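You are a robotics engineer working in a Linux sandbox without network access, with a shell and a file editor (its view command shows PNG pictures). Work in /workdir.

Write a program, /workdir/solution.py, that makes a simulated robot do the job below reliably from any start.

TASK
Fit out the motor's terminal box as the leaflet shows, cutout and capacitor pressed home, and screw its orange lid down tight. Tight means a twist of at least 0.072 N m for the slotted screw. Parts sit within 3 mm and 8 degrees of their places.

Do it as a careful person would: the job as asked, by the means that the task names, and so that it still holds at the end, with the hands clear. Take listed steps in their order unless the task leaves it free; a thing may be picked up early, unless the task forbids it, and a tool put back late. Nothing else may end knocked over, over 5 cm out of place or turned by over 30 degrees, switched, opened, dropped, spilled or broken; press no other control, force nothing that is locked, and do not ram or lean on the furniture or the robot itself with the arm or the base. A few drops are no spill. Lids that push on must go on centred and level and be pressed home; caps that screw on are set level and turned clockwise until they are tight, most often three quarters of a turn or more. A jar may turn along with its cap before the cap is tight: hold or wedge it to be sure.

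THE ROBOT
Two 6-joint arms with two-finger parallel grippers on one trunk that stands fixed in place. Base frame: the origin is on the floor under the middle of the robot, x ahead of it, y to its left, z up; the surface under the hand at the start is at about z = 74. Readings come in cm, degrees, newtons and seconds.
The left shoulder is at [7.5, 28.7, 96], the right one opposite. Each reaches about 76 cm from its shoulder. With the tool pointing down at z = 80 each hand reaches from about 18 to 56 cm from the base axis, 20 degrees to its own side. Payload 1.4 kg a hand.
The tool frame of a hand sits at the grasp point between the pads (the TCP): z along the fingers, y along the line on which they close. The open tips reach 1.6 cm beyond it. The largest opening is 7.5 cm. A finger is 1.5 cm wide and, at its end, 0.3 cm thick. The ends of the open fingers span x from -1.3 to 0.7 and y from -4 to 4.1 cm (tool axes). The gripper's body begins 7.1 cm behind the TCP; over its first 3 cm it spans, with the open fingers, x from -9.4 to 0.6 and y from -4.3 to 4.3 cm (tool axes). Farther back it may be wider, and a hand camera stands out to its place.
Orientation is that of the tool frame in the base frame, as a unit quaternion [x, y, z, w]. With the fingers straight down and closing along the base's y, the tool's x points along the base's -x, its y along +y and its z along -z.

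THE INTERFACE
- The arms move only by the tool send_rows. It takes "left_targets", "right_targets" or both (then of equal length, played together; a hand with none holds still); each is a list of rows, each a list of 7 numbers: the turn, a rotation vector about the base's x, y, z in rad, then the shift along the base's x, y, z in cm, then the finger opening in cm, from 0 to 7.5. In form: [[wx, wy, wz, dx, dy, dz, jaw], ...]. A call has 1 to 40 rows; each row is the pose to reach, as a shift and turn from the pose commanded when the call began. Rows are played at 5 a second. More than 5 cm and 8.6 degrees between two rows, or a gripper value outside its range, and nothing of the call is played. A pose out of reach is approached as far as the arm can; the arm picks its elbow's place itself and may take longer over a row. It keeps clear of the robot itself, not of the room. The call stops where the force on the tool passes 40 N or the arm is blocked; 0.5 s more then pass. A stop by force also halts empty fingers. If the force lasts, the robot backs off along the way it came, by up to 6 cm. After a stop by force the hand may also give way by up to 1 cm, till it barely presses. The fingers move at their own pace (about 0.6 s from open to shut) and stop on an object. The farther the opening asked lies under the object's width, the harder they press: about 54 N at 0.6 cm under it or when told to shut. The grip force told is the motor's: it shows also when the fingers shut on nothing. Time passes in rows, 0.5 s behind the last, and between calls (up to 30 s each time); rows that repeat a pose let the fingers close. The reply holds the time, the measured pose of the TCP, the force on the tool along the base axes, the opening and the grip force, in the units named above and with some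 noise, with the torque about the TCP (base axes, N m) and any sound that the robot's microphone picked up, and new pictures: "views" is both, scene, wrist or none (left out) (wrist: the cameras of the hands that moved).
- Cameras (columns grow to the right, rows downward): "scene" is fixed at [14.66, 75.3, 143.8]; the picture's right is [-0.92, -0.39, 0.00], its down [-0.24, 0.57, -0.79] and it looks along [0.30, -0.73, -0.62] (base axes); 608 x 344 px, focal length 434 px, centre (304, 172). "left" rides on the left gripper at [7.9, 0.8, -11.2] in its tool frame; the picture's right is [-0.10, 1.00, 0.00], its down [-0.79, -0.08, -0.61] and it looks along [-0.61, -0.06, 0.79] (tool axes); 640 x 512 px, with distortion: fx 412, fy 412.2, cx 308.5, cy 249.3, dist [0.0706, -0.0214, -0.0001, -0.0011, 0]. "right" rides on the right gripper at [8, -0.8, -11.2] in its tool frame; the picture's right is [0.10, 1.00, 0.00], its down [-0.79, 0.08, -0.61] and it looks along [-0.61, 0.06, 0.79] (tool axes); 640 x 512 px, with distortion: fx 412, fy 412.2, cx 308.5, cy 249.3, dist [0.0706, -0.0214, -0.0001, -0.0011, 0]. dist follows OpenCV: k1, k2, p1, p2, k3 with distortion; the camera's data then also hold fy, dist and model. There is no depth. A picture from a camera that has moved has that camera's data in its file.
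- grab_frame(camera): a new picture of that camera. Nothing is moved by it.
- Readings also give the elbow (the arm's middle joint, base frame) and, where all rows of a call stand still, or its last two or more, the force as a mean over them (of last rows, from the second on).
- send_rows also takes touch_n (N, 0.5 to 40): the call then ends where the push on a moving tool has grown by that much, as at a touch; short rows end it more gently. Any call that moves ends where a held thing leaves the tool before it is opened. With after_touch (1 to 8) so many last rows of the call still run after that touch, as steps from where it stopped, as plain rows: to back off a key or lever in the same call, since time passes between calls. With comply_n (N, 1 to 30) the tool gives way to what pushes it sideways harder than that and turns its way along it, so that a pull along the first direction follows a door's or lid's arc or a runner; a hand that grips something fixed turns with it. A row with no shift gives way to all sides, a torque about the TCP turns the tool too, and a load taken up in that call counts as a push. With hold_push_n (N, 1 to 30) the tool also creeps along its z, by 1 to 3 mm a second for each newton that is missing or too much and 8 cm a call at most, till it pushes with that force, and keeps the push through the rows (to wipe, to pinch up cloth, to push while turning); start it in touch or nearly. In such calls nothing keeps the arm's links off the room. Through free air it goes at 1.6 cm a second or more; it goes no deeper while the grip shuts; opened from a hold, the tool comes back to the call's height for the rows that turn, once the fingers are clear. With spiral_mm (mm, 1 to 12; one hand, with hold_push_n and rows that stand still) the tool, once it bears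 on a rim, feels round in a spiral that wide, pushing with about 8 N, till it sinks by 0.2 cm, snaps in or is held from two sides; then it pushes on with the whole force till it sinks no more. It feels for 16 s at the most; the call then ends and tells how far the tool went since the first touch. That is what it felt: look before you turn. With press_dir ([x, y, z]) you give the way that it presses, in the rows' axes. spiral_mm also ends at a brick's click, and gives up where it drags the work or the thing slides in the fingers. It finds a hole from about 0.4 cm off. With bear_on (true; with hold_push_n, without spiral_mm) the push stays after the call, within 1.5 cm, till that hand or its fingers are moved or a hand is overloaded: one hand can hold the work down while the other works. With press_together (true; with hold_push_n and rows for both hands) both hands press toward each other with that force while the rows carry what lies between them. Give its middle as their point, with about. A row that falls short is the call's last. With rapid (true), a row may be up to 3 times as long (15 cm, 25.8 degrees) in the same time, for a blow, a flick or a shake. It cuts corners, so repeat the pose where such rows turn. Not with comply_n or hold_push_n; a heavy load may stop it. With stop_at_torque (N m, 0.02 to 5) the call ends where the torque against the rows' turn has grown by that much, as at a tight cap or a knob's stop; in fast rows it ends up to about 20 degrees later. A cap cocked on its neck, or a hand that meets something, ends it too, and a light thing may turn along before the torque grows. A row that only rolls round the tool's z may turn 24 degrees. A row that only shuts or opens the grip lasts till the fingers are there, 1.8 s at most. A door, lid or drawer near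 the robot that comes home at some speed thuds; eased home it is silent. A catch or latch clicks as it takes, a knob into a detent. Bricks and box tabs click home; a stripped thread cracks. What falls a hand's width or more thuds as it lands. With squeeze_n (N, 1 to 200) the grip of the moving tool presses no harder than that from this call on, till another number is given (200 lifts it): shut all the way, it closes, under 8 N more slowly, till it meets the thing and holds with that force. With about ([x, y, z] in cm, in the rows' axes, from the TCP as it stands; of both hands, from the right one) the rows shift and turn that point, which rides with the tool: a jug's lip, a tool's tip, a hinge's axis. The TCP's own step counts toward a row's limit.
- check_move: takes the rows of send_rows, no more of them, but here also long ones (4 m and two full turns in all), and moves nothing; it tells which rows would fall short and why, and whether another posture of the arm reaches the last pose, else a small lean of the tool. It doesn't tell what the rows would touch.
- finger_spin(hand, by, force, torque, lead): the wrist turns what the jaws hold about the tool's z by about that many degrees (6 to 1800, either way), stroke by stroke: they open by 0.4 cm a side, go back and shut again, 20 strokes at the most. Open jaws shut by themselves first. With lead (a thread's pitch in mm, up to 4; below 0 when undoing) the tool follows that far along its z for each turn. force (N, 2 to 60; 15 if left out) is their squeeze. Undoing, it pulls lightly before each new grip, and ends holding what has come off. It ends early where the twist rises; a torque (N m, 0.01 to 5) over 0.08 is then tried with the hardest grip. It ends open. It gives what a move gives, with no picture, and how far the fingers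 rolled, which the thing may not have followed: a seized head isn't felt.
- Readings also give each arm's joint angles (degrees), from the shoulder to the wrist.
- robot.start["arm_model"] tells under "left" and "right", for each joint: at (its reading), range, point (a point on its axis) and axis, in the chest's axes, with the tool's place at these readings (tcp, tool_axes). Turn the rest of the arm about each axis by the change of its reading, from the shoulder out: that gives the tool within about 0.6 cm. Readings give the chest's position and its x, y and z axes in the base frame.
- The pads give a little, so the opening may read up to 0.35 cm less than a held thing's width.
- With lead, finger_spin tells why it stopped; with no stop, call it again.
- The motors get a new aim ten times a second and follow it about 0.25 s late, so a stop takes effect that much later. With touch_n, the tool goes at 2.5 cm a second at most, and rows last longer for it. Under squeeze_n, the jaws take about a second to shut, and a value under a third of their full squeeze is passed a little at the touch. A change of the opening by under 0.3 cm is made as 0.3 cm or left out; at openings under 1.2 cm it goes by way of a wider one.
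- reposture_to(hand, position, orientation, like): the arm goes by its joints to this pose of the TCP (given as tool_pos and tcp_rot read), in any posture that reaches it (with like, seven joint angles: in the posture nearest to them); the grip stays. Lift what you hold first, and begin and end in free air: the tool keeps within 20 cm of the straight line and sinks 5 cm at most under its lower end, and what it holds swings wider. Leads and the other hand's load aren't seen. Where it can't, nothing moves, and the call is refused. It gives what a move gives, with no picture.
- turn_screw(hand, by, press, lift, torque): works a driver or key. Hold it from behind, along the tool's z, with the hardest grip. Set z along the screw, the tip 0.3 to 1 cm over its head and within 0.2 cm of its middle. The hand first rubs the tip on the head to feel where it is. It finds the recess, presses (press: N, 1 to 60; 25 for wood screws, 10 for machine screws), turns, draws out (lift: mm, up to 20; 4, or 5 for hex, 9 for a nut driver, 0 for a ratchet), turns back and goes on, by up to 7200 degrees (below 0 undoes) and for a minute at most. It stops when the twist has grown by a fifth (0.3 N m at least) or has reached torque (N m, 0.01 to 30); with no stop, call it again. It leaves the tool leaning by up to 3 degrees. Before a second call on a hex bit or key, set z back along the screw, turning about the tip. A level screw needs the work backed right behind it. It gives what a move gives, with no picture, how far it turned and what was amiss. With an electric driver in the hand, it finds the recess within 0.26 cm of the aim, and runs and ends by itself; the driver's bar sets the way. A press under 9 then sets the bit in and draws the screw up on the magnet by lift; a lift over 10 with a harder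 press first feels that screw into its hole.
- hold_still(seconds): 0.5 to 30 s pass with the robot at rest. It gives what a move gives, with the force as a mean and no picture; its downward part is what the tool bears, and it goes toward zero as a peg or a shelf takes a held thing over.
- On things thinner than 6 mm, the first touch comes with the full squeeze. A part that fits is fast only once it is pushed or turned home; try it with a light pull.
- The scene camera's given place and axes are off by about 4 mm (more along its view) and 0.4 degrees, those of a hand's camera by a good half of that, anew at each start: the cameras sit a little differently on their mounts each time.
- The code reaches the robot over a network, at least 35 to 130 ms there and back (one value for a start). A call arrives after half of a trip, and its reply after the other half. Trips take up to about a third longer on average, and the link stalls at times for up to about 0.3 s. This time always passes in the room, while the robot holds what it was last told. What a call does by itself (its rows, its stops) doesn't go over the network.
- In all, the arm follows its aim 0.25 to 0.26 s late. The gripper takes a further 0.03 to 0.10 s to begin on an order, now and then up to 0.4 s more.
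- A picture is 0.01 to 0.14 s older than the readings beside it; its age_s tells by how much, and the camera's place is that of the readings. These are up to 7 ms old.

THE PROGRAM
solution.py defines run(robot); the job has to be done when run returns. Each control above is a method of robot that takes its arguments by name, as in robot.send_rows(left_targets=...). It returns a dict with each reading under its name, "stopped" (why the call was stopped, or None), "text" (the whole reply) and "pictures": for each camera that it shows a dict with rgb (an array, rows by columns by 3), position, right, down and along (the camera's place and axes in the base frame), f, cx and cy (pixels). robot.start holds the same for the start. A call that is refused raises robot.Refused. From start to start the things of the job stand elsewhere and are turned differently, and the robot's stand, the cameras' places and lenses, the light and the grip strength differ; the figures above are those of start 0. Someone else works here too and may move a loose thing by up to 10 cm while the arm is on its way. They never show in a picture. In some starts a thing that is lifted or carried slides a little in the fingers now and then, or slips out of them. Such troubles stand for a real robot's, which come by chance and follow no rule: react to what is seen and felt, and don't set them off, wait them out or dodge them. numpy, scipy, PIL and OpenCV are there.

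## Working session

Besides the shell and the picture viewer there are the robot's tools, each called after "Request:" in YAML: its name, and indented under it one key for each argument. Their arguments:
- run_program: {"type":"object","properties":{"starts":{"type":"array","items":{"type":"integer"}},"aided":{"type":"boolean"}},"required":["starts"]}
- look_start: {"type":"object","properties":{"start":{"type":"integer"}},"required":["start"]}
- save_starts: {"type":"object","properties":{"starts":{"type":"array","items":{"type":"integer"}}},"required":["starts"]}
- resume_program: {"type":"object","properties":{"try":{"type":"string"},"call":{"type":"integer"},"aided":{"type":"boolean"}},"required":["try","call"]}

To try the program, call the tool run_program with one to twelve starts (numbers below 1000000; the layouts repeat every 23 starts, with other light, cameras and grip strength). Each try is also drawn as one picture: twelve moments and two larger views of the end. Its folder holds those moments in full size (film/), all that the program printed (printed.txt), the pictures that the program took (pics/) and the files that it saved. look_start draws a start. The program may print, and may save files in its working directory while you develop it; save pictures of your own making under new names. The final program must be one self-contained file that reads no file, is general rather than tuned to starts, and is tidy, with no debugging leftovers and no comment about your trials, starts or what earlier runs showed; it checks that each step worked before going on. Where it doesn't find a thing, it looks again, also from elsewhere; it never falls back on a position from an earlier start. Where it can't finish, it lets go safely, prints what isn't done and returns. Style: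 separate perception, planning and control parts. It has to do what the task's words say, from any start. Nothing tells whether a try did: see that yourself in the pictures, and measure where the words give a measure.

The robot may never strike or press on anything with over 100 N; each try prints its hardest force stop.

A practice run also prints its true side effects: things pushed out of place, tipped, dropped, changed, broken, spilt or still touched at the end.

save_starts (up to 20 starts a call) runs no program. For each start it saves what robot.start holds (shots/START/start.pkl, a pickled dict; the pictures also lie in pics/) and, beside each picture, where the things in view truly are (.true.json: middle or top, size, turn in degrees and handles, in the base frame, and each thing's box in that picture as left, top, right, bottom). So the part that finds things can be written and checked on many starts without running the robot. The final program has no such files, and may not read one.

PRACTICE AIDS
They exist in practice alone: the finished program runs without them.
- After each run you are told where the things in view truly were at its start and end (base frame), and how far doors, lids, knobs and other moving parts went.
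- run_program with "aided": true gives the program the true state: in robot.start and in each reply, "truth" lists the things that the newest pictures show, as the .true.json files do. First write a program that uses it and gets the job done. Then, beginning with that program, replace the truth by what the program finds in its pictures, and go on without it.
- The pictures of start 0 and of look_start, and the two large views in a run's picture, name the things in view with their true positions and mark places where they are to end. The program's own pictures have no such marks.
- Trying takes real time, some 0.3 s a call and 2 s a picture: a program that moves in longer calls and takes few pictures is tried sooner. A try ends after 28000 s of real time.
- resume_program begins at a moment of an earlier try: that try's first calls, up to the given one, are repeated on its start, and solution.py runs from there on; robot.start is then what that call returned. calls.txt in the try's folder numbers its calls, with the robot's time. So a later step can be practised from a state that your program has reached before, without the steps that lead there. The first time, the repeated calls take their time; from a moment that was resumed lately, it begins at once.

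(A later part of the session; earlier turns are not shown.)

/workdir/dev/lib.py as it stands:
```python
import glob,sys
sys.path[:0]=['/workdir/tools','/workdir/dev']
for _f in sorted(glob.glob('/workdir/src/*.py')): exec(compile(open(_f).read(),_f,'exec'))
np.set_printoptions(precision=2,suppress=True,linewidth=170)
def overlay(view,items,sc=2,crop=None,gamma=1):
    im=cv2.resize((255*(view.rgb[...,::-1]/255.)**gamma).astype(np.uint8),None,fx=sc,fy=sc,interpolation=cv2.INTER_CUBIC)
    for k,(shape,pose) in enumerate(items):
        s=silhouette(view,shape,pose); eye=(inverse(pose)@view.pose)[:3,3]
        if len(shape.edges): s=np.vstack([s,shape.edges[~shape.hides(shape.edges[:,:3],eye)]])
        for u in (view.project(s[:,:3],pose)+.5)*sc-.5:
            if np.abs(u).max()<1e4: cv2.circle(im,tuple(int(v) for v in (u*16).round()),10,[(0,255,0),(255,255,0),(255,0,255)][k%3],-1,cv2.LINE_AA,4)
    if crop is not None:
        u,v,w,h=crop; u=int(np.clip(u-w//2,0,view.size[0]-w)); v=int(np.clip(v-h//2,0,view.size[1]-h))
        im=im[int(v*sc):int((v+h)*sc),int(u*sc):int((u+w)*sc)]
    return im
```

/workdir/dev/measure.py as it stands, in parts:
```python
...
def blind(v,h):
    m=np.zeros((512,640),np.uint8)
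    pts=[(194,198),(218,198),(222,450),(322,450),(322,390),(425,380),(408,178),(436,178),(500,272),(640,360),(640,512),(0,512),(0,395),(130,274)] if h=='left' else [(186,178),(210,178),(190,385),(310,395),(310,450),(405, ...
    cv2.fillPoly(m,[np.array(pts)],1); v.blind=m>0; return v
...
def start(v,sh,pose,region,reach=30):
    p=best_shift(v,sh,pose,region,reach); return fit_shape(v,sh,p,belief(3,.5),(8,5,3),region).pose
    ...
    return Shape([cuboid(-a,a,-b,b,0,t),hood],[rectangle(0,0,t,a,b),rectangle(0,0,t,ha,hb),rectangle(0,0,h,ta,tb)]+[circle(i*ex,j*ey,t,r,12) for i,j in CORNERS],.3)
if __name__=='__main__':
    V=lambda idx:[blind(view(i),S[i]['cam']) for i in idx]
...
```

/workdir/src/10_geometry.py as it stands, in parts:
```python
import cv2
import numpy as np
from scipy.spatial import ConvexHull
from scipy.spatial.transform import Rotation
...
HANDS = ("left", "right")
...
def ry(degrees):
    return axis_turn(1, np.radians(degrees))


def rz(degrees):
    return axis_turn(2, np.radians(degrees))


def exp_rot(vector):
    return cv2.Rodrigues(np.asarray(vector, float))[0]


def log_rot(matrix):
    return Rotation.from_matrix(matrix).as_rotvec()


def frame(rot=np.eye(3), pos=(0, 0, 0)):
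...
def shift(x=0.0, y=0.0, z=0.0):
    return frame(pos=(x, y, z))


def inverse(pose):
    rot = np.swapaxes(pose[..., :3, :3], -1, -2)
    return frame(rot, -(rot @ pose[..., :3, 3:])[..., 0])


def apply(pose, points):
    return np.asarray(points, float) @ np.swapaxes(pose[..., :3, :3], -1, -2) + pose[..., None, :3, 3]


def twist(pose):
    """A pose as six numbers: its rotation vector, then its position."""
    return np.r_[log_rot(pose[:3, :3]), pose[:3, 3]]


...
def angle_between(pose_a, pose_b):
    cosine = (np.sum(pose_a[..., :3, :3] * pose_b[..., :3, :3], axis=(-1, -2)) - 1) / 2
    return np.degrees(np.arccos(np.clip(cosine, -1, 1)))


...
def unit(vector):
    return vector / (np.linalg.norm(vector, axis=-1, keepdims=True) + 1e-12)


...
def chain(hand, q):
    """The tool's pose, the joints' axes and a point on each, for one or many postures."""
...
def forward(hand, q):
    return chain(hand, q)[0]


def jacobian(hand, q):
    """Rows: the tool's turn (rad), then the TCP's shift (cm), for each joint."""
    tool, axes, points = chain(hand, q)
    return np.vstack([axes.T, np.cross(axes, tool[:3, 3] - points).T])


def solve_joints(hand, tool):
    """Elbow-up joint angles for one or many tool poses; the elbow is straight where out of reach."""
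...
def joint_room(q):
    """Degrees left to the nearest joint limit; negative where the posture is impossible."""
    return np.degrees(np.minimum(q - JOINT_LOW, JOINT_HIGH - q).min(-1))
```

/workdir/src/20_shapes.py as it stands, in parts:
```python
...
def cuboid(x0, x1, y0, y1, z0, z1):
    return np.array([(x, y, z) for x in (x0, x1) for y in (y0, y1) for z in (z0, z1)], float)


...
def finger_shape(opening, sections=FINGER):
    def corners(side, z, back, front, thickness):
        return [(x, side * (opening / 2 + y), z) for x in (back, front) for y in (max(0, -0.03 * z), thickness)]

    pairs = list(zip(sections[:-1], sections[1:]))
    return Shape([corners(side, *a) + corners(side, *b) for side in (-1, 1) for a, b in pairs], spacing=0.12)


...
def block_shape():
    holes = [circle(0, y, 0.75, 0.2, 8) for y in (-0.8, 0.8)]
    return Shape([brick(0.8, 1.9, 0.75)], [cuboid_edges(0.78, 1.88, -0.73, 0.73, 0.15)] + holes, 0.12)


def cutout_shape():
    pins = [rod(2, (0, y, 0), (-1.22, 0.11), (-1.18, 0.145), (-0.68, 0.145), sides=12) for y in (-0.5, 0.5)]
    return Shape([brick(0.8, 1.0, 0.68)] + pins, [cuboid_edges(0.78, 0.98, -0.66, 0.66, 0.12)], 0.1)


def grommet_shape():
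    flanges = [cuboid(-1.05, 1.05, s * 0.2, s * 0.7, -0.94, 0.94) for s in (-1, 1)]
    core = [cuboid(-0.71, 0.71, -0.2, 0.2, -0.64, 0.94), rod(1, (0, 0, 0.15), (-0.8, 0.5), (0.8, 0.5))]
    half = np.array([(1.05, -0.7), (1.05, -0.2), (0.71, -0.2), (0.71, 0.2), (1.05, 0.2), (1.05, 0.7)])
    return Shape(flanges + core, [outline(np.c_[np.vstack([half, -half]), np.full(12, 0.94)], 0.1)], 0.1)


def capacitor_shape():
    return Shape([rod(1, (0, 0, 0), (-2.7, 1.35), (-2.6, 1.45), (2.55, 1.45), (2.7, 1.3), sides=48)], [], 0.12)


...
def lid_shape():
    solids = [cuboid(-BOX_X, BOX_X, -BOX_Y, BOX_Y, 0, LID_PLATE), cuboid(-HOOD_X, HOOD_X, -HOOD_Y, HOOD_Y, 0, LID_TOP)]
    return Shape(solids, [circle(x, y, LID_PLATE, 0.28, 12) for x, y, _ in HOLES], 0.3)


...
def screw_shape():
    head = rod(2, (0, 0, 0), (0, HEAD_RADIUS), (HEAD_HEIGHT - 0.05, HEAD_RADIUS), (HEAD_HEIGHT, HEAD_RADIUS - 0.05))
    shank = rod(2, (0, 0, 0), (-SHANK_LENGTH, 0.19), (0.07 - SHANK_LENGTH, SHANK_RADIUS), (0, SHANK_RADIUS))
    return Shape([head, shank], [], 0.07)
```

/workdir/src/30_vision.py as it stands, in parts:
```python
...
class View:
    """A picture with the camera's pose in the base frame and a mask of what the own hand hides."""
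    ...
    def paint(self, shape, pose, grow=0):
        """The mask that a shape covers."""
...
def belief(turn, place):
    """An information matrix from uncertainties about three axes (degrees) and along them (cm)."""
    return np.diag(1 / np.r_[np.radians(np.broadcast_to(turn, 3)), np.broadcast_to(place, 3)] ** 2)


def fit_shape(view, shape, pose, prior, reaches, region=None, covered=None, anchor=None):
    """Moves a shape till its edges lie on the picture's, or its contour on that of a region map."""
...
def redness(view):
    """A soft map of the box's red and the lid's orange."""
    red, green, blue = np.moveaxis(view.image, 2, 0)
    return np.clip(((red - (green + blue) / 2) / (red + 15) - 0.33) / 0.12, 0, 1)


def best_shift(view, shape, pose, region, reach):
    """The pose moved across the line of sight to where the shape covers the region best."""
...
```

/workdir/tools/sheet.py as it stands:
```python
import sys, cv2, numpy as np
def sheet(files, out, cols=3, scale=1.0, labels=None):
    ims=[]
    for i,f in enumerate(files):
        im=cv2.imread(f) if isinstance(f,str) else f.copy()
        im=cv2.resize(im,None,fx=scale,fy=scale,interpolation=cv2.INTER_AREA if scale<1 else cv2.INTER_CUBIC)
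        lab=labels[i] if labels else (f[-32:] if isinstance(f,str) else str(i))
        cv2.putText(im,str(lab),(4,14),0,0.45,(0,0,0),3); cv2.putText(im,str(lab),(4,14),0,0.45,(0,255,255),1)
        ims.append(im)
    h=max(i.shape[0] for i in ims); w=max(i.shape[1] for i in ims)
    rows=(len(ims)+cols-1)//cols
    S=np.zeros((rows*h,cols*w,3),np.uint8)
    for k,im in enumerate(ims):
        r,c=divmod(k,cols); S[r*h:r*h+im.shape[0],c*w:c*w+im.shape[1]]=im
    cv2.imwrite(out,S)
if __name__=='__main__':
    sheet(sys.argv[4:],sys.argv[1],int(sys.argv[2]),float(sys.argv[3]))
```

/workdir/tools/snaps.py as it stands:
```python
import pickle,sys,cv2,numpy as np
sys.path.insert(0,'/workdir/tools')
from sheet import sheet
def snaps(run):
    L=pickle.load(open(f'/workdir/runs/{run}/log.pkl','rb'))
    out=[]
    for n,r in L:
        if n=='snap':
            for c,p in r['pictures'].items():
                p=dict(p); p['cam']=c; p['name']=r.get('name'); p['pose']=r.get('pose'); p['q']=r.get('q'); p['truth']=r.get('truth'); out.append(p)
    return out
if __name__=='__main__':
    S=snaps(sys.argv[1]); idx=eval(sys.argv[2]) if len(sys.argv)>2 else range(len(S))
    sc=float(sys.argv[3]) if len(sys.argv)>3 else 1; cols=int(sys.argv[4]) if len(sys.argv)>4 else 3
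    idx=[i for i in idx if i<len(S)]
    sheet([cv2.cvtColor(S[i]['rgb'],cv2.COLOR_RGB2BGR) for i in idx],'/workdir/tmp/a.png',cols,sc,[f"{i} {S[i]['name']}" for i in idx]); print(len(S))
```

View /workdir/tmp/a.png

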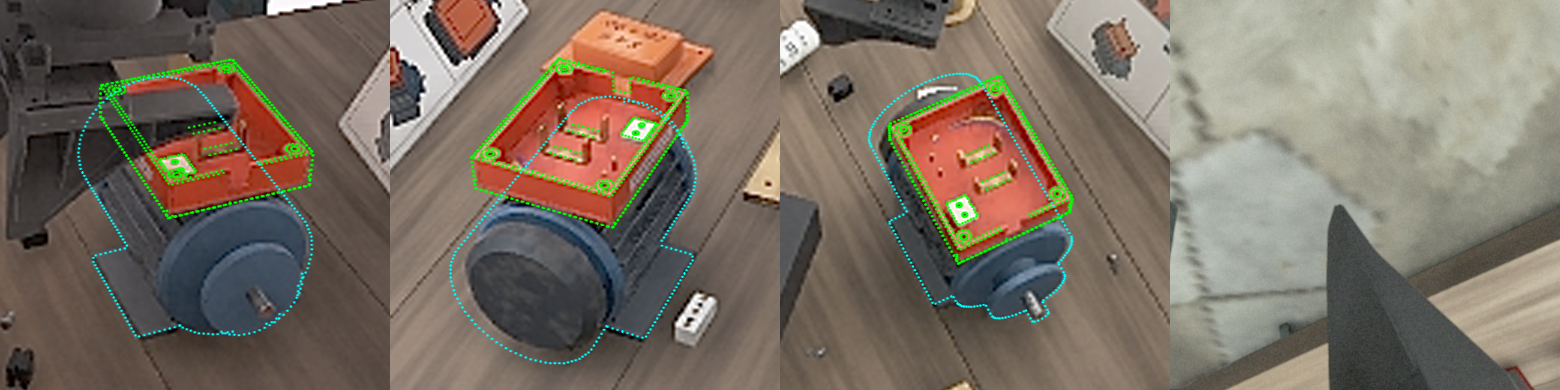

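```bash
cd /workdir; cat > src/25_parts.py <<'E'


# ======================================================================================
# The parts: how they rest, how they are held and where they belong in the box's frame.
# ======================================================================================

X, Y, Z = np.eye(3)
FLAT_RESTS = [np.eye(3), ry(90), rx(90), rx(180)]


class Part:
    """A hold is (closing axis, width, points of the part that may lie between the pads)."""

    def __init__(self, name, shape, rests, holds, pads, seat, turns=(0, 180), push=0.0, entry=0.0):
        self.name, self.shape, self.holds, self.pads = name, shape, holds, pads
        self.rests = [frame(r, (0, 0, TABLE_Z - (shape.points @ r[2]).min())) for r in rests]
        self.seats = [frame(rz(turn), seat) for turn in turns]
        self.push, self.entry = push, entry
        self.low, self.high = shape.points.min(0), shape.points.max(0)
        self.radius = np.linalg.norm(self.high - self.low) / 2

    def resting(self, rest, place, yaw):
        return frame(rz(yaw), (place[0], place[1], 0)) @ self.rests[rest]


SMALL_PADS = [(-0.15, 0.75), (0.0, 1.05), (0.1, 1.3)]
BLOCK = Part("terminal block", block_shape(), FLAT_RESTS,
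             [(Y, 3.8, [(0, 0, 0)]), (X, 1.6, [(0, 0, 0)]), (Z, 1.5, [(0, 0, 0)])],
             SMALL_PADS, PEGS + (0, 0, 0.75), push=10, entry=1.0)
CUTOUT = Part("thermal cutout", cutout_shape(), FLAT_RESTS,
              [(Y, 2.0, [(0, 0, 0.1)]), (X, 1.6, [(0, 0, 0.1)])],
              SMALL_PADS, SOCKET + (0, 0, 0.68), push=30, entry=0.54)
CAPACITOR = Part("capacitor", capacitor_shape(), [np.eye(3)],
                 [(X, 2.9, [(0, 0, 0)]), (Y, 6.2, [(0, -0.4, 0)])],
                 [(-0.1, 0.7), (0.0, 1.0)], CLIPS + (0, 0, 1.45), turns=(0,), push=30, entry=1.0)
GROMMET = Part("grommet", grommet_shape(), FLAT_RESTS,
               [(Y, 1.4, [(0, 0, 0.1)]), (X, 2.1, [(0, 0, 0.1)])],
               SMALL_PADS, (0, BOX_WALL / 2 - BOX_Y, -0.96), push=10, entry=1.9)
LID = Part("lid", lid_shape(), [np.eye(3)],
           [(X, 2 * HOOD_X, [(0, y, 2.1) for y in (0, -1.5, 1.5)])],
           [(-0.3, 0.5), (0.0, 1.0)], (0, 0, 0), push=3, entry=0.0)
SCREW = Part("screw", screw_shape(), [ry(81)],
             [(Y, 2 * HEAD_RADIUS, [(0, 0, HEAD_HEIGHT / 2)])],
             [(-0.1, 1.25), (0.15, 1.25)], (0, 0, 0), turns=range(0, 360, 10), push=2, entry=1.0)
FITTINGS = (BLOCK, CUTOUT, CAPACITOR, GROMMET)
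E
cat > src/40_planning.py <<'E'


# ======================================================================================
# Planning: what is in the way, free paths, viewpoints, grasps and regrasps.
# ======================================================================================

FAR = 4.0
JOINT_REACH = np.array([40.0, 40.0, 35.0, 22.0, 16.0, 10.0])


class Obstacle:
    """A cuboid whose edges along its z may be rounded, as far as to a cylinder."""

    def __init__(self, pose, half, rounding=0.0):
        self.pose, self.half, self.rounding = pose, np.array(half, float), rounding
        self.extent = np.abs(pose[:3, :3]) @ self.half

    def distance(self, points):
        out = np.abs((points - self.pose[:3, 3]) @ self.pose[:3, :3]) - self.half
        section = out[:, :2] + self.rounding
        side = np.linalg.norm(np.maximum(section, 0), axis=1) + np.minimum(section.max(1), 0) - self.rounding
        return np.hypot(np.maximum(side, 0), np.maximum(out[:, 2], 0)) + np.minimum(np.maximum(side, out[:, 2]), 0)


def bounds(pose, points):
    low, high = np.min(points, 0), np.max(points, 0)
    return Obstacle(pose @ frame(pos=(low + high) / 2), (high - low) / 2)


def part_obstacles(part, pose):
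    if part is CAPACITOR:
        return [Obstacle(pose @ frame(rx(90), (0, -0.4, 0)), (1.45, 1.45, 3.1), 1.45)]
    return [bounds(pose, solid) for solid in part.shape.solids] if part is LID else [bounds(pose, part.shape.points)]


def motor_obstacles(box):
    def barrel(y0, y1, radius):
        return Obstacle(box @ frame(rx(90), (0, (y0 + y1) / 2, -8.3)), (radius, radius, (y1 - y0) / 2), radius)

    things = [barrel(-7, 7, 5.7), barrel(7, 10, 5.0), barrel(-9.6, -7, 3.6), barrel(-11.8, -9, 0.8)]
    things += [bounds(box, cuboid(-6.5, 6.5, -4.5, 4.5, -14.6, -13.8))] + [bounds(box, s) for s in BOX.solids]
    things += [Obstacle(box @ shift(x, y, -1.2), (0.6, 0.6, 1.2), 0.6) for x, y, _ in HOLES]
    things += [bounds(box, cuboid(-0.9, 0.9, -1.1, 1.1, -0.6, 0) + SOCKET)]
    for side in (-1, 1):
        things += [bounds(box, cuboid(x - 0.2, x + 0.2, side, side * 1.8, 0, 1.9) + CLIPS) for x in (-1.65, 1.65)]
    return things


STAND = [
    bounds(np.eye(4), cuboid(-8, 17, -42, 42, 85.5, 89.5)),
    Obstacle(shift(-3, 0, 130), (4, 4, 42), 4),
    Obstacle(shift(5, 0, 60), (9, 9, 27), 9),
]


def ball_grid(xs, ys, z, radius):
    return [(x, y, z, radius) for x in xs for y in ys]


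def hand_balls(name, opening):
    """Spheres (x, y, z, radius) in the tool's frame that stand for the fingers, the gripper and its camera."""
    sections, balls = np.vstack([FINGER, FINGER_ROOT[1:]])[::-1], []
    for z in (1.37, 1.0, 0.55, 0.0, -0.7, -1.5, -2.4, -3.5, -4.8, -6.2):
        back, front, thick = (np.interp(z, sections[:, 0], sections[:, k]) for k in (1, 2, 3))
        count = int(np.ceil((front - back - thick) / max(0.45, 0.9 * thick))) + 1
        xs = np.linspace(back + thick / 2, front - thick / 2, count)
        balls += ball_grid(xs, np.array([-1, 1]) * (opening + thick) / 2, z, thick / 2 * (1 if z > -1 else 1.25))
    balls += ball_grid(np.linspace(-8.3, -0.5, 4), np.linspace(-3.3, 3.3, 4), -8.5, 1.9)
    camera = CAMERA_MOUNT[name][:3, 3] - CAMERA_MOUNT[name][:3, 2]
    balls += [(*camera, 2.4), (-4.4, 0, -12.5, 3.7), (-4.4, 0, -16.6, 4.0)]
    return np.array(balls + ball_grid((0.8, 2.8, 4.8), (camera[1] / 2,), -12.0, 1.1))


def carried_balls(part, grip):
    axes = [np.linspace(a, b, int((b - a) / 1.6) + 2) for a, b in zip(part.low, part.high)]
    points = np.stack(np.meshgrid(*axes), -1).reshape(-1, 3)
    return np.c_[apply(grip, points), np.full(len(points), 0.1)]


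def place_balls(name, postures, balls):
    """Centres and radii of the hand's spheres and then the arm's, for an array of postures."""
    tool, axes, joints = chain(name, postures)
    shoulder, elbow, pitch, wrist = (joints[:, k] for k in (1, 2, 3, 4))
    arm = [wrist + 4.5 * axes[:, 4], pitch] + [pitch + t * (elbow - pitch) for t in (0.2, 0.4, 0.6, 0.8, 1)]
    arm += [shoulder + t * (elbow - shoulder) for t in (0.7, 0.45, 0.2)]
    radii = np.r_[balls[:, 3], 3.3, 4.5, 4, 4, 4.5, 5, 5, 4, 4, 4]
    return np.concatenate([apply(tool, balls[:, :3]), np.stack(arm, 1)], 1), radii


def arm_obstacles(name, posture, opening):
    """An arm at rest, for the other one to keep away from."""
    tool, _, joints = chain(name, posture)
    things = [bounds(tool, cuboid(-9.4, 1, -3 - opening / 2, 3 + opening / 2, -20, TIP_Z))]
    things += [bounds(tool, cuboid(0, 11, -3, 3, -14.5, -9.5))]
    for a, b in zip(joints[1:4], joints[2:5]):
        turn = Rotation.align_vectors([b - a], [Z])[0].as_matrix()
        things.append(Obstacle(frame(turn, (a + b) / 2), (5.5, 5.5, np.linalg.norm(b - a) / 2 + 5), 5.5))
    return things


class Space:
    """The room in which one arm may move."""

    def __init__(self, name, obstacles, offsets=np.zeros(6), floor=TABLE_Z):
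        self.name, self.obstacles, self.offsets, self.floor = name, STAND + list(obstacles), offsets, floor

    def with_more(self, obstacles):
        return Space(self.name, self.obstacles[len(STAND):] + list(obstacles), self.offsets, self.floor)

    def room(self, postures):
        return np.minimum(joint_room(postures), joint_room(postures - self.offsets))

    def distance(self, points, reach):
        """How far points are from the nearest obstacle, where that is less than reach."""
        gap = np.full(len(points), float(reach))
        low, high = points.min(0) - reach, points.max(0) + reach
        for thing in self.obstacles:
            centre = thing.pose[:3, 3]
            if np.all(centre + thing.extent > low) and np.all(centre - thing.extent < high):
                near = np.flatnonzero(np.abs(points[:, 2] - centre[2]) < thing.extent[2] + reach)
                near = near[np.all(np.abs(points[near, :2] - centre[:2]) < thing.extent[:2] + reach, 1)]
                gap[near] = np.minimum(gap[near], thing.distance(points[near]))
        return gap

    def gaps(self, postures, balls):
        """The clearance of each of the hand's spheres, then of the arm's, for each posture."""
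        centres, radii = place_balls(self.name, postures, balls)
        gap = self.distance(centres.reshape(-1, 3), FAR + 5).reshape(centres.shape[:2])
        gap = np.minimum(gap, centres[..., 2] - self.floor)
        hand = slice(0, len(balls))
        for own in (centres[:, -1:], centres[:, -2:-1], centres[:, -3:-2], ARM_BASE[self.name] - 2 * Z):
            gap[:, hand] = np.minimum(gap[:, hand], np.linalg.norm(centres[:, hand] - own, axis=2) - 5.5)
        return np.minimum(gap - radii, FAR)[:, :-1]

    def clearance(self, postures, balls):
        return self.gaps(np.atleast_2d(postures), balls).min(1)

    def strain(self, postures):
        """A cost that grows towards the joints' limits and a straight elbow; infinite beyond them."""
        room = self.room(postures)
        bend = np.degrees(postures[..., 2] - JOINT_LOW[2])
        cost = (np.maximum(12 - room, 0) / 6) ** 2 + (np.maximum(30 - bend, 0) / 15) ** 2
        return np.where(room > 3, cost, np.inf)

    def work_cost(self, tools, opening, touch=0.1):
        """The cost of working at these tool poses; only the fingertips may come as close as touch."""
        postures = solve_joints(self.name, tools)
        cost = self.strain(postures)
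        open_ = np.flatnonzero(np.isfinite(cost))
        if len(open_):
            balls = hand_balls(self.name, opening)
            need = np.r_[np.interp(balls[:, 2], (-7, -2, 0.5), (0.6, 0.3, touch)), np.full(9, 1.0)]
            spare = (self.gaps(postures[open_], balls) - need) / (need + 0.3 - touch)
            least = spare.min(1)
            cost[open_] += np.where(least > 0, 1.5 * np.maximum(1 - least, 0) ** 2, np.inf)
        return cost


def between(a, b, step=1.5):
    count = int(np.linalg.norm((b - a) * JOINT_REACH) / step) + 1
    return a + (b - a) * np.arange(1, count + 1)[:, None] / count


def plan_path(space, start, goal, balls, rng):
    """Postures from start to goal that keep well clear except near these two; None if none are found."""
    ends = np.array([start, goal])
    at_ends = space.clearance(ends, balls) - 0.15
    low = np.minimum(np.maximum(JOINT_LOW, JOINT_LOW + space.offsets) + 0.07, ends.min(0))
    high = np.maximum(np.minimum(JOINT_HIGH, JOINT_HIGH + space.offsets) - 0.07, ends.max(0))

    def free_part(a, b, margin):
        steps = between(a, b)
        away = np.linalg.norm((steps[:, None] - ends) * JOINT_REACH, axis=2)
        need = np.minimum(margin, (at_ends + 0.06 * margin * away).min(1))
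        for first in range(0, len(steps), 12):
            blocked = space.clearance(steps[first : first + 12], balls) < need[first : first + 12]
            if blocked.any():
                return steps[: first + blocked.argmax()], False
        return steps, True

    def grow(tree, target, margin):
        near = int(np.argmin(np.linalg.norm((np.array([q for q, _ in tree]) - target) * JOINT_REACH, axis=1)))
        steps, whole = free_part(tree[near][0], target, margin)
        if len(steps):
            tree.append((steps[-1] if whole else steps[len(steps) * 2 // 3], near))
        return len(steps) > 0, whole

    def branch(tree):
        path, at = [], len(tree) - 1
        while at is not None:
            path.append(tree[at][0])
            at = tree[at][1]
        return path

    for margin, rounds in ((3.0, 120), (1.8, 250), (0.9, 400)):
        if free_part(start, goal, margin)[1]:
            return [start, goal]
        trees = [[(start, None)], [(goal, None)]]
        for k in range(rounds):
            own, other = trees[k % 2], trees[1 - k % 2]
            spread = rng.choice([0.15, 0.4, 0.9])
            target = np.clip(ends[k % 2] + rng.normal(0, spread, 6) - (0, spread, 0, 0, 0, 0), low, high)
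            if grow(own, target, margin)[0] and grow(other, own[-1][0], margin)[1]:
                path = branch(trees[0])[::-1] + branch(trees[1])[1:]
                for _ in range(12):
                    i = rng.integers(len(path) - 2) if len(path) > 2 else 0
                    j = rng.integers(i + 1, len(path) - 1) if len(path) > 2 else 0
                    a, b = (path[n] + rng.random() * (path[n + 1] - path[n]) for n in (i, j))
                    if free_part(a, b, margin)[1]:
                        path = path[: i + 1] + [a, b] + path[j + 1 :]
                return path
    return None


class Grasps:
    """All ways to hold a part: the tool's pose in the part's frame, the width and a cost for each."""

    def __init__(self, part):
        tools, self.width, self.cost = [], [], []
        for rank, (axis, width, centres) in enumerate(part.holds):
            across = np.roll(axis, 1)
            for side in (axis, -axis):
                turns = np.array([np.cross(side, across), side, across]).T @ ry(np.arange(0, 360, 5))
                for off_centre, centre in enumerate(centres):
                    for shallow, (x, z) in enumerate(part.pads):
                        tools.append(frame(turns, centre - turns @ (x, 0, z)))
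                        self.width += [width] * len(turns)
                        self.cost += [0.3 * rank + 0.4 * shallow + 0.6 * (off_centre > 0)] * len(turns)
        self.tool, self.width, self.cost = np.vstack(tools), np.array(self.width), np.array(self.cost)


def lean_cost(tools):
    """Upright tools are preferred, and those whose camera looks down on the work."""
    lean = np.degrees(np.arccos(np.clip(-tools[..., 2, 2], -1, 1)))
    sight = np.degrees(np.arccos(np.clip(0.5 * tools[..., 2, 0] - 0.866 * tools[..., 2, 2], -1, 1)))
    return np.where(lean < 66, (lean / 40) ** 2 + (sight / 65) ** 4, np.inf)


class Station:
    """A pose at which a part is taken or left, with the jaws' spare opening and the height to come from."""

    def __init__(self, pose, spare, rise, touch=0.1):
        self.pose, self.spare, self.rise, self.touch = pose, spare, rise, touch

    def rough_costs(self, space, grasps):
        tools = self.pose @ grasps.tool
        cost = lean_cost(tools)
        open_ = np.flatnonzero(np.isfinite(cost))
        cost[open_] += space.strain(solve_joints(space.name, tools[open_]))
        return cost

    def costs(self, space, grasps, wanted):
        """The cost of each wanted grasp here, with the straight way up from it."""
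        cost = np.where(wanted, self.rough_costs(space, grasps), np.inf)
        for width in np.unique(grasps.width):
            opening = min(width + self.spare, FULL_OPENING)
            for height, weight in ((0, 1.0), (self.rise, 0.3), (self.rise / 3, 0.0)):
                open_ = np.flatnonzero(np.isfinite(cost) & (grasps.width == width))
                more = space.work_cost(shift(z=height) @ self.pose @ grasps.tool[open_], opening, self.touch)
                cost[open_] += np.where(np.isfinite(more), weight * np.minimum(more, 99), np.inf)
        return cost


class Move:
    """One pick and place: by which hand, with which grasp, and whereto."""

    def __init__(self, hand, tool, width, target, final, cost):
        self.hand, self.tool, self.width, self.target, self.final, self.cost = hand, tool, width, target, final, cost


def plan_moves(part, source, goals, stops, spaces, bias=0.0):
    """The cheapest chain of moves from a station to one of the goals, by way of stops on the bench if needed."""
    grasps = Grasps(part)
    own = np.tile(grasps.cost + 4.0, len(spaces))
    everything = np.ones(len(own), bool)

    def exact(station, wanted):
        return np.concatenate([station.costs(s, grasps, w) for s, w in zip(spaces, np.split(wanted, len(spaces)))])

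    def move(column, target, final, cost):
        hand, index = divmod(column, len(grasps.cost))
        return Move(spaces[hand].name, grasps.tool[index], grasps.width[index], target, final, cost)

    take = exact(source, everything) + own + bias
    at_goals = np.array([exact(goal, everything) for goal in goals])
    leave = 2 * at_goals.min(0)
    if not (np.isfinite(take).any() and np.isfinite(leave).any()):
        return None
    column = int(np.argmin(take + leave))
    best = [move(column, goals[at_goals[:, column].argmin()], True, (take + leave)[column])]
    if best[0].cost < take.min() + leave.min() + 4.0:
        return best
    stops = stops()
    table = np.array([np.concatenate([s.rough_costs(space, grasps) for space in spaces]) for s in stops])
    checked = np.zeros(len(stops), bool)
    for most in (2, 3, 4):
        while len(stops):
            held, rested = [take], []
            for _ in range(most - 1):
                rested.append((held[-1] + table).min(1))
                held.append((rested[-1][:, None] + table).min(0) + own)
            column = int(np.argmin(held[-1] + leave))
            cost = (held[-1] + leave)[column]
            if not cost < best[0].cost:
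                break
            moves, used = [move(column, goals[at_goals[:, column].argmin()], True, cost)], []
            for before, at_stop in zip(held[-2::-1], rested[::-1]):
                used.append(int(np.argmin(at_stop + table[:, column])))
                column = int(np.argmin(before + table[used[-1]]))
                moves.insert(0, move(column, stops[used[-1]], False, cost))
            if checked[used].all():
                best = moves
                break
            for row in set(used):
                if not checked[row]:
                    table[row], checked[row] = exact(stops[row], np.isfinite(table[row])), True
        if np.isfinite(best[0].cost):
            return best
    return None
E
cat > dev/plantest.py <<'E'
from lib import *
import json,time,pickle
def truth_pose(t):
    n=t['name']; c=np.array(t['centre'])
    if 'block' in n: return BLOCK,BLOCK.resting(0,c,t['yaw']+90)
    if 'grommet' in n: return GROMMET,GROMMET.resting(0,c,t['yaw']+90)
    if 'lid' in n: return LID,LID.resting(0,c,t['yaw']+90)
    if 'cutout' in n: return CUTOUT,CUTOUT.resting(0 if t['tilt']<45 else 1,c,t['yaw']+90)
    if 'capac' in n: return CAPACITOR,CAPACITOR.resting(0,c,t['yaw']+90)@shift(0,.4,0)
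    if 'slotted' in n: return SCREW,SCREW.resting(0,c,t['yaw'])@shift(0,0,.55)
def things(s):
    L={}
    for c in ('scene','left','right'):
        for t in json.load(open(f'/workdir/shots/{s}/pics/000_{c}.true.json'))['things']: L[(t['name'],tuple(t['centre']))]=t
    return list(L.values())
if __name__=='__main__':
  for s in eval(sys.argv[1]):
    T=things(s); m=[t for t in T if 'motor' in t['name']][0]
    W=frame(rz(m['yaw']+90),[*m['centre'][:2],88.6])@shift(0,.9,0)
    loose=[truth_pose(t) for t in T if truth_pose(t)]
    fixed=motor_obstacles(W)+[Obstacle(W@shift(x,y-.9,-3.6),(2.5,2.5,11.5),2.5) for x,y in((9.5,24.1),(7.2,-44.6))]+[bounds(W,cuboid(24,40,-25,10,-15,12))]
    order=[BLOCK,CUTOUT,CAPACITOR,GROMMET,LID,SCREW]; loose.sort(key=lambda p:order.index(p[0])); out=[]; t0=time.time(); k=0
    for i,(part,pose) in enumerate(loose):
        obs=fixed+[o for p,q in loose[i+1:] for o in part_obstacles(p,q)]
        spaces=[Space(h,obs) for h in HANDS]
        touch=-.05 if part is SCREW else .15
        if part is SCREW: goals=[Station(W@frame(pos=HOLES[k]+(0,0,1.0))@g,.5,2.0,0) for g in part.seats]; k+=1
        else: goals=[Station(W@g,.5,1.0-g[2,3]-part.low[2],.1) for g in part.seats]
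        def stops():
            P=np.array([(W@shift(x,y,0))[:3,3] for x in range(-20,15,4) for y in range(-34,30,4)]); P[:,2]=75
            d=spaces[0].distance(P,20); P=P[d>part.radius+4]; d=d[d>part.radius+4]; pick=[]
            while len(pick)<12 and len(P):
                j=np.argmax(np.minimum(d,12)-.3*np.abs(np.min([np.hypot(*(P-ARM_BASE[h])[:,:2].T) for h in HANDS],0)-33)); pick.append(P[j]); keep=np.linalg.norm(P-P[j],axis=1)>8; P,d=P[keep],d[keep]
            return [Station(part.resting(r,p,y),1.2,2.5,touch) for p in pick for y in range(0,360,30) for r in range(len(part.rests) if pose[2,2]<.9 else 1)]
        mv=plan_moves(part,Station(pose,1.2,2.5,touch),goals,stops,spaces)
        if mv is None: out.append(part.name.split()[-1][:5]+':NONE')
        else:
            lean=lambda P:int(np.degrees(np.arccos(-P[2,2]))*(1 if P[2,0]>0 else -1))
            out.append(f"{part.name.split()[-1][:5]}:{''.join(m.hand[0] for m in mv)} {lean(pose@mv[0].tool)}/{lean(mv[-1].target.pose@mv[-1].tool)} w{mv[-1].width:.1f} c{mv[0].cost:.0f}")
        if part is not SCREW: fixed=fixed+part_obstacles(part,W@part.seats[0])
    print(s,f'{time.time()-t0:.0f}s',' | '.join(out),flush=True)
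E
python3 dev/plantest.py "[0,1,2,5,19]" 2>&1 | tail -20
```

```text
0 18s block:ll -34/-4 w3.8 c14 | cutou:lll 0/-10 w2.0 c21 | capac:ll 4/-15 w6.2 c10 | gromm:l -20/-20 w1.4 c6 | lid:rl -20/9 w5.2 c10 | screw:ll 3/49 w0.9 c14 | screw:r 35/-45 w0.9 c12 | screw:l -36/44 w0.9 c11 | screw:l -41/40 w0.9 c10
1 15s block:l -25/-25 w1.6 c10 | cutou:r -25/-25 w2.0 c8 | capac:NONE | gromm:lr 4/-15 w1.4 c10 | lid:r -24/-24 w5.2 c7 | screw:rr 15/49 w0.9 c15 | screw:r -36/44 w0.9 c9 | screw:r 35/-45 w0.9 c12 | screw:r -36/44 w0.9 c13
2 7s block:NONE | cutou:l 0/0 w1.6 c5 | capac:l 10/10 w6.2 c5 | gromm:l -10/-10 w1.4 c5 | lid:l 4/4 w5.2 c4 | screw:ll 13/49 w0.9 c14
5 11s block:r -4/-4 w3.8 c5 | cutou:r -15/-15 w2.0 c6 | capac:rr -45/-4 w6.2 c16 | gromm:r 0/0 w1.4 c5 | lid:r -20/-20 w5.2 c6 | screw:rr 13/49 w0.9 c15 | screw:r -36/44 w0.9 c9 | screw:r -36/44 w0.9 c9 | screw:r -41/40 w0.9 c10
19 8s block:l -20/-20 w3.8 c9 | cutou:l -25/-25 w2.0 c8 | capac:ll -10/-29 w6.2 c13 | gromm:r -34/-34 w1.4 c10 | lid:NONE | screw:l -36/44 w0.9 c9 | screw:rl 3/49 w0.9 c14 | screw:lr -26/-45 w0.9 c19
```

```bash
cd /workdir; python3 - <<'E'
import pickle
st=pickle.load(open('shots/0/start.pkl','rb'))
print({k:v for k,v in st['pictures']['left'].items() if k!='rgb'})
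print({k:v for k,v in st.items() if k.startswith('left')})
E
cat >> src/40_planning.py <<'E'


def viewpoints(space, target, distances, opening, rng, steepest=50.0, aim=(0.0, -0.27), count=2500):
    """Postures from which the hand's camera has a free view of a point, each with a cost."""
    slant, around, spin = steepest * np.sqrt(rng.random(count)), *rng.uniform(0, 360, (2, count))
    camera = rz(around) @ ry(180 - slant) @ rz(spin)
    sight = camera @ unit(np.array([*aim, 1.0]))
    distance = rng.uniform(*distances, count)
    eyes = target - sight * distance[:, None]
    postures = solve_joints(space.name, frame(camera, eyes) @ inverse(CAMERA_MOUNT[space.name]))
    cost = space.strain(postures) + (np.degrees(np.arccos(-sight[:, 2])) / steepest) ** 2 + distance / distances[1]
    keep = np.argsort(cost)[: min(300, np.isfinite(cost).sum())]
    if not len(keep):
        return postures[:0], cost[:0]
    postures, cost, eyes = postures[keep], cost[keep], eyes[keep]
    way = target + (eyes - target)[:, None] * np.linspace(0.2, 1, 12)[:, None]
    in_sight = space.distance(way.reshape(-1, 3), 2).reshape(len(eyes), -1).min(1) > 1.2
    good = in_sight & (space.clearance(postures, hand_balls(space.name, opening)) > 2.5)
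    return postures[good], cost[good]
E
cat > src/50_control.py <<'E'


# ======================================================================================
# Control of one arm. Poses and postures are true ones: the readings corrected by the calibration.
# ======================================================================================


class Trouble(Exception):
    """A step went wrong in a way that looking again and starting over may mend."""


class Hand:
    def __init__(self, robot, name):
        self.robot, self.name = robot, name
        self.offsets, self.mount = np.zeros(6), CAMERA_MOUNT[name]
        self.take(robot.start)
        self.command, self.lead = self.read.copy(), np.zeros(6)
        self.jaw = float(np.clip(self.opening, 0, FULL_OPENING))

    def take(self, reply):
        """Fuses the rounded joint angles and the rounded tool pose of a reply."""
        name, side = self.name, 1 if self.name == "left" else -1
        angles = np.radians(reply[name + "_joint angles"])[[0, 1, 3, 4, 5, 6]]
        told = (angles - (0, 0, 0, 0, np.pi / 2, 0)) * (-side, 1, 1, 1, side, side)
        tool = frame(Rotation.from_quat(reply[name + "_tcp_rot"]).as_matrix(), reply[name + "_tool_pos"])
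        model = forward(name, told)
        miss = np.r_[log_rot(tool[:3, :3] @ model[:3, :3].T), tool[:3, 3] - model[:3, 3], np.zeros(6)]
        scale = np.r_[[1e-3] * 3, [7e-3] * 3, [6e-4] * 6]
        rows = np.vstack([jacobian(name, told), np.eye(6)]) / scale[:, None]
        self.read = told + np.linalg.lstsq(rows, miss / scale, rcond=None)[0]
        self.opening, self.force = reply[name + "_opening"], np.array(reply[name + "_force"])
        self.reply = reply

    @property
    def posture(self):
        return self.read + self.offsets

    @property
    def pose(self):
        return forward(self.name, self.posture)

    def send(self, commands, pace=1.0, **options):
        """Plays commands (joint angles as they are read), split into rows of a length the robot takes."""
        rows, last = [], self.command
        for command in commands:
            step = np.abs(command - last)
            probe = forward(self.name, last + (command - last) * np.linspace(0, 1, 9)[:, None])
            length = np.linalg.norm(np.diff(probe[:, :3, 3], axis=0), axis=1).max() * 8 / 3.5
            turn = max(angle_between(probe[:-1], probe[1:]).max() * 8 / 7.0, np.degrees(step.max()) / 9.0)
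            count = int(max(length, turn) / pace) + 1
            rows += [last + (command - last) * k / count for k in range(1, count + 1)]
            last = command
        for first in range(0, len(rows), 22):
            chunk = np.array(rows[first : first + 22])
            origin = forward(self.name, self.command)
            targets = [[*log_rot(t[:3, :3] @ origin[:3, :3].T), *(t[:3, 3] - origin[:3, 3]), self.jaw] for t in forward(self.name, chunk)]
            self.take(self.robot.send_rows(**{self.name + "_targets": np.array(targets).tolist()}, **options))
            self.command = chunk[-1]
            if self.reply["stopped"] or "out of reach" in self.reply["text"]:
                self.command, self.lead = self.read.copy(), np.zeros(6)
                raise Trouble(f"the {self.name} arm was stopped ({self.reply['stopped'] or 'out of reach'})")

    def follow(self, postures, pace=1.0, **options):
        self.send([q - self.offsets + self.lead for q in postures], pace, **options)

    def reach(self, pose, pace=0.5, **options):
        """Goes straight to a pose."""
        here = self.pose
        turn, way = log_rot(pose[:3, :3] @ here[:3, :3].T), pose[:3, 3] - here[:3, 3]
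        count = int(max(np.linalg.norm(way) / 3.0, np.degrees(np.linalg.norm(turn)) / 6.0) / pace) + 1
        shares = np.arange(1, count + 1) / count
        poses = np.array([frame(exp_rot(s * turn) @ here[:3, :3], here[:3, 3] + s * way) for s in shares])
        self.follow(solve_joints(self.name, poses), **options)

    def settle(self, pose, tolerance=(0.08, 0.08, 0.2), tries=4, point=(0, 0, TIP_Z)):
        """Goes to a pose in free air and corrects the command till the arm has come to rest close to it."""
        goal = solve_joints(self.name, pose)
        for _ in range(tries):
            self.reach(pose)
            miss = (apply(pose, [point]) - apply(self.pose, [point]))[0]
            if np.all(np.abs(miss) < tolerance) and angle_between(pose, self.pose) < 1.0:
                return True
            self.lead = np.clip(self.lead + 0.7 * (goal - self.posture), -0.08, 0.08)
        return False

    def set_jaw(self, opening, squeeze=200):
        self.jaw = float(np.clip(opening, 0, FULL_OPENING))
        self.send([self.command], squeeze_n=squeeze)

    def look(self):
        view = View(self.robot.grab_frame(camera=self.name)["pictures"][self.name])
        view.read = solve_joints(self.name, view.pose @ inverse(CAMERA_MOUNT[self.name]))
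        view.hand, view.opening = self.name, self.opening
        view.pose = self.mount
        view.blind = view.paint(finger_shape(self.opening, np.vstack([FINGER, FINGER_ROOT[1:]])), np.eye(4), 3)
        view.blind[BODY_ROW:] = True
        return self.place(view)

    def place(self, view):
        """Gives one of this hand's views the camera pose that the present calibration implies."""
        view.tool = forward(self.name, view.read + self.offsets)
        view.pose = view.tool @ self.mount
        return view
E
cat > src/35_finding.py <<'E'


# ======================================================================================
# Perception: calibrating the arms, and finding the box and the parts.
# ======================================================================================

BODY_ROW = 368
OFFSET_SPREAD = np.radians([0.8, 0.8, 0.8, 3.0, 3.0, 3.0])


def find_mount(views):
    """Where the camera truly sits on its hand, from the outline of the open fingers in several pictures."""
    view = copy.copy(views[0])
    view.pose, view.blind = CAMERA_MOUNT[view.hand], np.zeros_like(view.blind)
    view.blind[330:] = True
    brightest = np.sort([v.image.mean(2) for v in views], axis=0)[-2:].mean(0)
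    darkness = (-np.log(brightest + 12) / 4).astype(np.float32)
    fit = fit_shape(view, finger_shape(FULL_OPENING), np.eye(4), belief(0.15, 0.3), (16, 12, 8, 5, 3, 2, 2), darkness)
    return inverse(fit.pose) @ view.pose if fit.share > 0.6 else view.pose


def locate_box(view, guess, reach=60, covered=None):
    red = redness(view)
    if reach > 16:
        guess = best_shift(view, BOX, guess, red, reach)
    rough = fit_shape(view, BOX, guess, belief(3, 2), (16, 10, 6, 4), red, covered)
    return fit_shape(view, BOX, rough.pose, belief(3, 2), (4, 3, 2, 2), covered=covered)


def calibrate(sightings, box):
    """Each arm's joint offsets and the box's pose from sightings: (hand, joints read, box in the tool's frame, fit)."""

    def unpack(values):
        return dict(zip(HANDS, values[:12].reshape(2, 6))), box @ frame(rz(values[12]), (*values[13:15], 0))

    floor = np.diag(np.r_[[0.003] * 3, [0.06] * 3] ** 2)
    weights = [np.linalg.cholesky(np.linalg.inv(4 * np.linalg.inv(s[3].information) + floor)).T for s in sightings]
    spread = np.r_[OFFSET_SPREAD, OFFSET_SPREAD, 20, 10, 10]

    def misses(values):
        offsets, pose = unpack(values)
        seen = [forward(hand, read + offsets[hand]) @ relative for hand, read, relative, _ in sightings]
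        return np.concatenate([w @ twist(inverse(s) @ pose) for w, s in zip(weights, seen)] + [values / spread])

    values = least_squares(misses, np.zeros(15), x_scale=spread, loss="soft_l1").x
    values = least_squares(misses, values, x_scale=spread, loss="cauchy", f_scale=2.0).x
    return *unpack(values), np.linalg.norm(misses(values)[:-15].reshape(-1, 6), axis=1)
E
sed -i 's/^import cv2$/import copy\n\nimport cv2/; s/^from scipy.spatial import ConvexHull/from scipy.optimize import least_squares\nfrom scipy.spatial import ConvexHull/' src/10_geometry.py; head -8 src/10_geometry.py
```

```text
{'position': array([ 17.95,   9.46, 113.66]), 'right': array([9.710e-02, 9.953e-01, 1.000e-04]), 'down': array([ 0.7848, -0.0766,  0.615 ]), 'along': array([ 0.6121, -0.0596, -0.7885]), 'f': 412.0, 'cx': 308.5, 'cy': 249.3, 'fy': 412.2, 'dist': array([ 0.0706, -0.0214, -0.0001, -0.0011,  0.    ]), 'model': 'radial', 'age_s': 0.04}
{'left_tool_pos': [25.95, 8.63, 102.44], 'left_tcp_rot': [0.001, 1.0, 0.0, 0.002], 'left_force': [-0.4, 0.7, 0.1], 'left_wrist_torque': [-0.03, 0.01, -0.02], 'left_opening': 7.51, 'left_gripper_force': 0.0, 'left_joint angles': [41.3, 12.2, 0.0, 80.9, 86.8, 90.1, 41.3], 'left_elbow': [11.7, 25.01, 121.8]}
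import copy

import cv2
import numpy as np
from scipy.optimize import least_squares
from scipy.spatial import ConvexHull
from scipy.spatial.transform import Rotation
```

Request:
save_starts:
  starts: [1000,1001,50002,777003]

```text
shots/1000: start.pkl, pics/000_scene.true.json, pics/000_right.true.json, pics/000_left.true.json
shots/1001: start.pkl, pics/000_scene.true.json, pics/000_right.true.json, pics/000_left.true.json
shots/50002: start.pkl, pics/000_scene.true.json, pics/000_right.true.json, pics/000_left.true.json
shots/777003: start.pkl, pics/000_scene.true.json, pics/000_right.true.json, pics/000_left.true.json
```

```bash
cd /workdir; python3 - <<'E'
import sys; sys.path.insert(0,'dev')
from lib import *
import pickle,json
for s in (1000,1001,50002,777003):
    st=pickle.load(open(f'shots/{s}/start.pkl','rb'))
    for h in HANDS:
        v=View(st['pictures'][h]); M=inverse(frame(Rotation.from_quat(st[h+'_tcp_rot']).as_matrix(),st[h+'_tool_pos']))@v.pose
        print(s,s%23,h,np.degrees(log_rot(M[:3,:3])),M[:3,3],v.focal,v.centre,st[h+'_tool_pos'],st['chest position'])
    for k in (s,s%23):
        print([(t['name'][:9],t['centre'],t['yaw']) for t in json.load(open(f'shots/{k}/pics/000_scene.true.json'))['things'] if any(n in t['name'] for n in('motor','block','lid'))])
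E
```

```text
1000 11 left [-28.46 -31.44  91.76] [  8.     0.75 -11.26] [412.  412.2] [308.5 249.3] [30.72, 30.17, 102.34] [0.0, 0.01, 95.98]
1000 11 right [-30.64 -27.7   81.1 ] [  7.87  -0.83 -11.2 ] [412.  412.2] [308.5 249.3] [28.58, -34.8, 102.4] [0.0, 0.01, 95.98]
[('terminal ', [29.9, -23.6, 74.7], -5.0), ('hooded bo', [32.4, -48.5, 75.7], 57.0), ('open pump', [42.1, -29.3, 81.3], -135.0)]
[('terminal ', [29.9, -23.6, 74.7], -5.0), ('hooded bo', [32.4, -48.5, 75.7], 57.0), ('open pump', [42.1, -29.3, 81.3], -135.0)]
1001 12 left [-28.52 -31.37  91.72] [  7.94   0.74 -11.24] [412.  412.2] [308.5 249.3] [29.99, 14.48, 102.41] [-0.01, 0.01, 96.0]
1001 12 right [-30.6  -27.82  81.1 ] [  7.95  -0.7  -11.22] [412.  412.2] [308.5 249.3] [29.95, -14.79, 102.4] [-0.01, 0.01, 96.0]
[('terminal ', [59.5, 14.8, 74.7], -143.0), ('hooded bo', [52.6, -21.7, 75.7], 103.0), ('open pump', [50.5, -0.9, 81.3], -90.0)]
[('terminal ', [59.5, 14.8, 74.7], -143.0), ('hooded bo', [52.6, -21.7, 75.7], 103.0), ('open pump', [50.5, -0.9, 81.3], -90.0)]
50002 0 left [-28.48 -31.35  91.72] [  7.87   0.8  -11.26] [412.  412.2] [308.5 249.3] [30.08, 14.56, 102.43] [0.01, 0.01, 96.01]
50002 0 right [-30.67 -27.84  81.09] [  8.06  -0.72 -11.19] [412.  412.2] [308.5 249.3] [29.07, -16.25, 102.43] [0.01, 0.01, 96.01]
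[('terminal ', [41.1, 12.1, 74.7], 88.0), ('hooded bo', [60.3, -17.2, 75.7], 174.0), ('open pump', [50.5, 9.1, 81.3], -90.0)]
[('terminal ', [41.1, 12.1, 74.7], 88.0), ('hooded bo', [60.3, -17.2, 75.7], 174.0), ('open pump', [50.5, 9.1, 81.3], -90.0)]
777003 17 left [-28.6  -31.41  91.77] [  7.94   0.81 -11.25] [412.  412.2] [308.5 249.3] [29.57, 15.33, 102.41] [-0.01, 0.0, 96.0]
777003 17 right [-30.65 -27.74  81.11] [  8.04  -0.82 -11.17] [412.  412.2] [308.5 249.3] [25.29, -10.37, 102.41] [-0.01, 0.0, 96.0]
[('terminal ', [31.7, 24.0, 74.7], -136.0), ('hooded bo', [66.9, -28.8, 75.7], 102.0), ('open pump', [50.5, -0.9, 81.3], -90.0)]
[('terminal ', [31.7, 24.0, 74.7], -136.0), ('hooded bo', [66.9, -28.8, 75.7], 102.0), ('open pump', [50.5, -0.9, 81.3], -90.0)]
```

```bash
cd /workdir; python3 - <<'E'
import sys; sys.path.insert(0,'dev')
from lib import *
from snaps import snaps
np.set_printoptions(precision=3)
for s in (2,4,11,13,0):
    S=snaps(f'011_start{s}')
    for h in HANDS:
        A=np.array([twist(inverse(CAMERA_MOUNT[h])@inverse(p['pose'][h])@View(p).pose)*np.r_[[57.3]*3,1,1,1] for p in S if p['cam']==h])
        if len(A): print(s,h,A.mean(0),A.std(0))
E
```

```text
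2 left [-0.019 -0.03   0.016  0.014  0.036  0.008] [0.044 0.089 0.088 0.042 0.045 0.031]
4 left [ 0.005 -0.042  0.044 -0.021  0.036 -0.034] [0.061 0.058 0.076 0.034 0.032 0.027]
4 right [-0.008 -0.036  0.028 -0.011  0.017 -0.043] [0.057 0.055 0.059 0.072 0.049 0.057]
11 right [ 0.031  0.024  0.002  0.073 -0.004 -0.019] [0.058 0.063 0.067 0.048 0.056 0.038]
13 left [ 0.009 -0.029  0.019  0.007  0.027 -0.005] [0.063 0.064 0.058 0.035 0.052 0.042]
13 right [ 0.073 -0.014  0.062  0.054 -0.011 -0.038] [0.105 0.061 0.111 0.079 0.06  0.034]
0 left [-0.019  0.067 -0.036 -0.009  0.02  -0.043] [0.06  0.065 0.057 0.03  0.041 0.032]
0 right [ 0.046  0.048 -0.062 -0.002  0.039 -0.053] [0.059 0.06  0.045 0.067 0.051 0.04 ]
```

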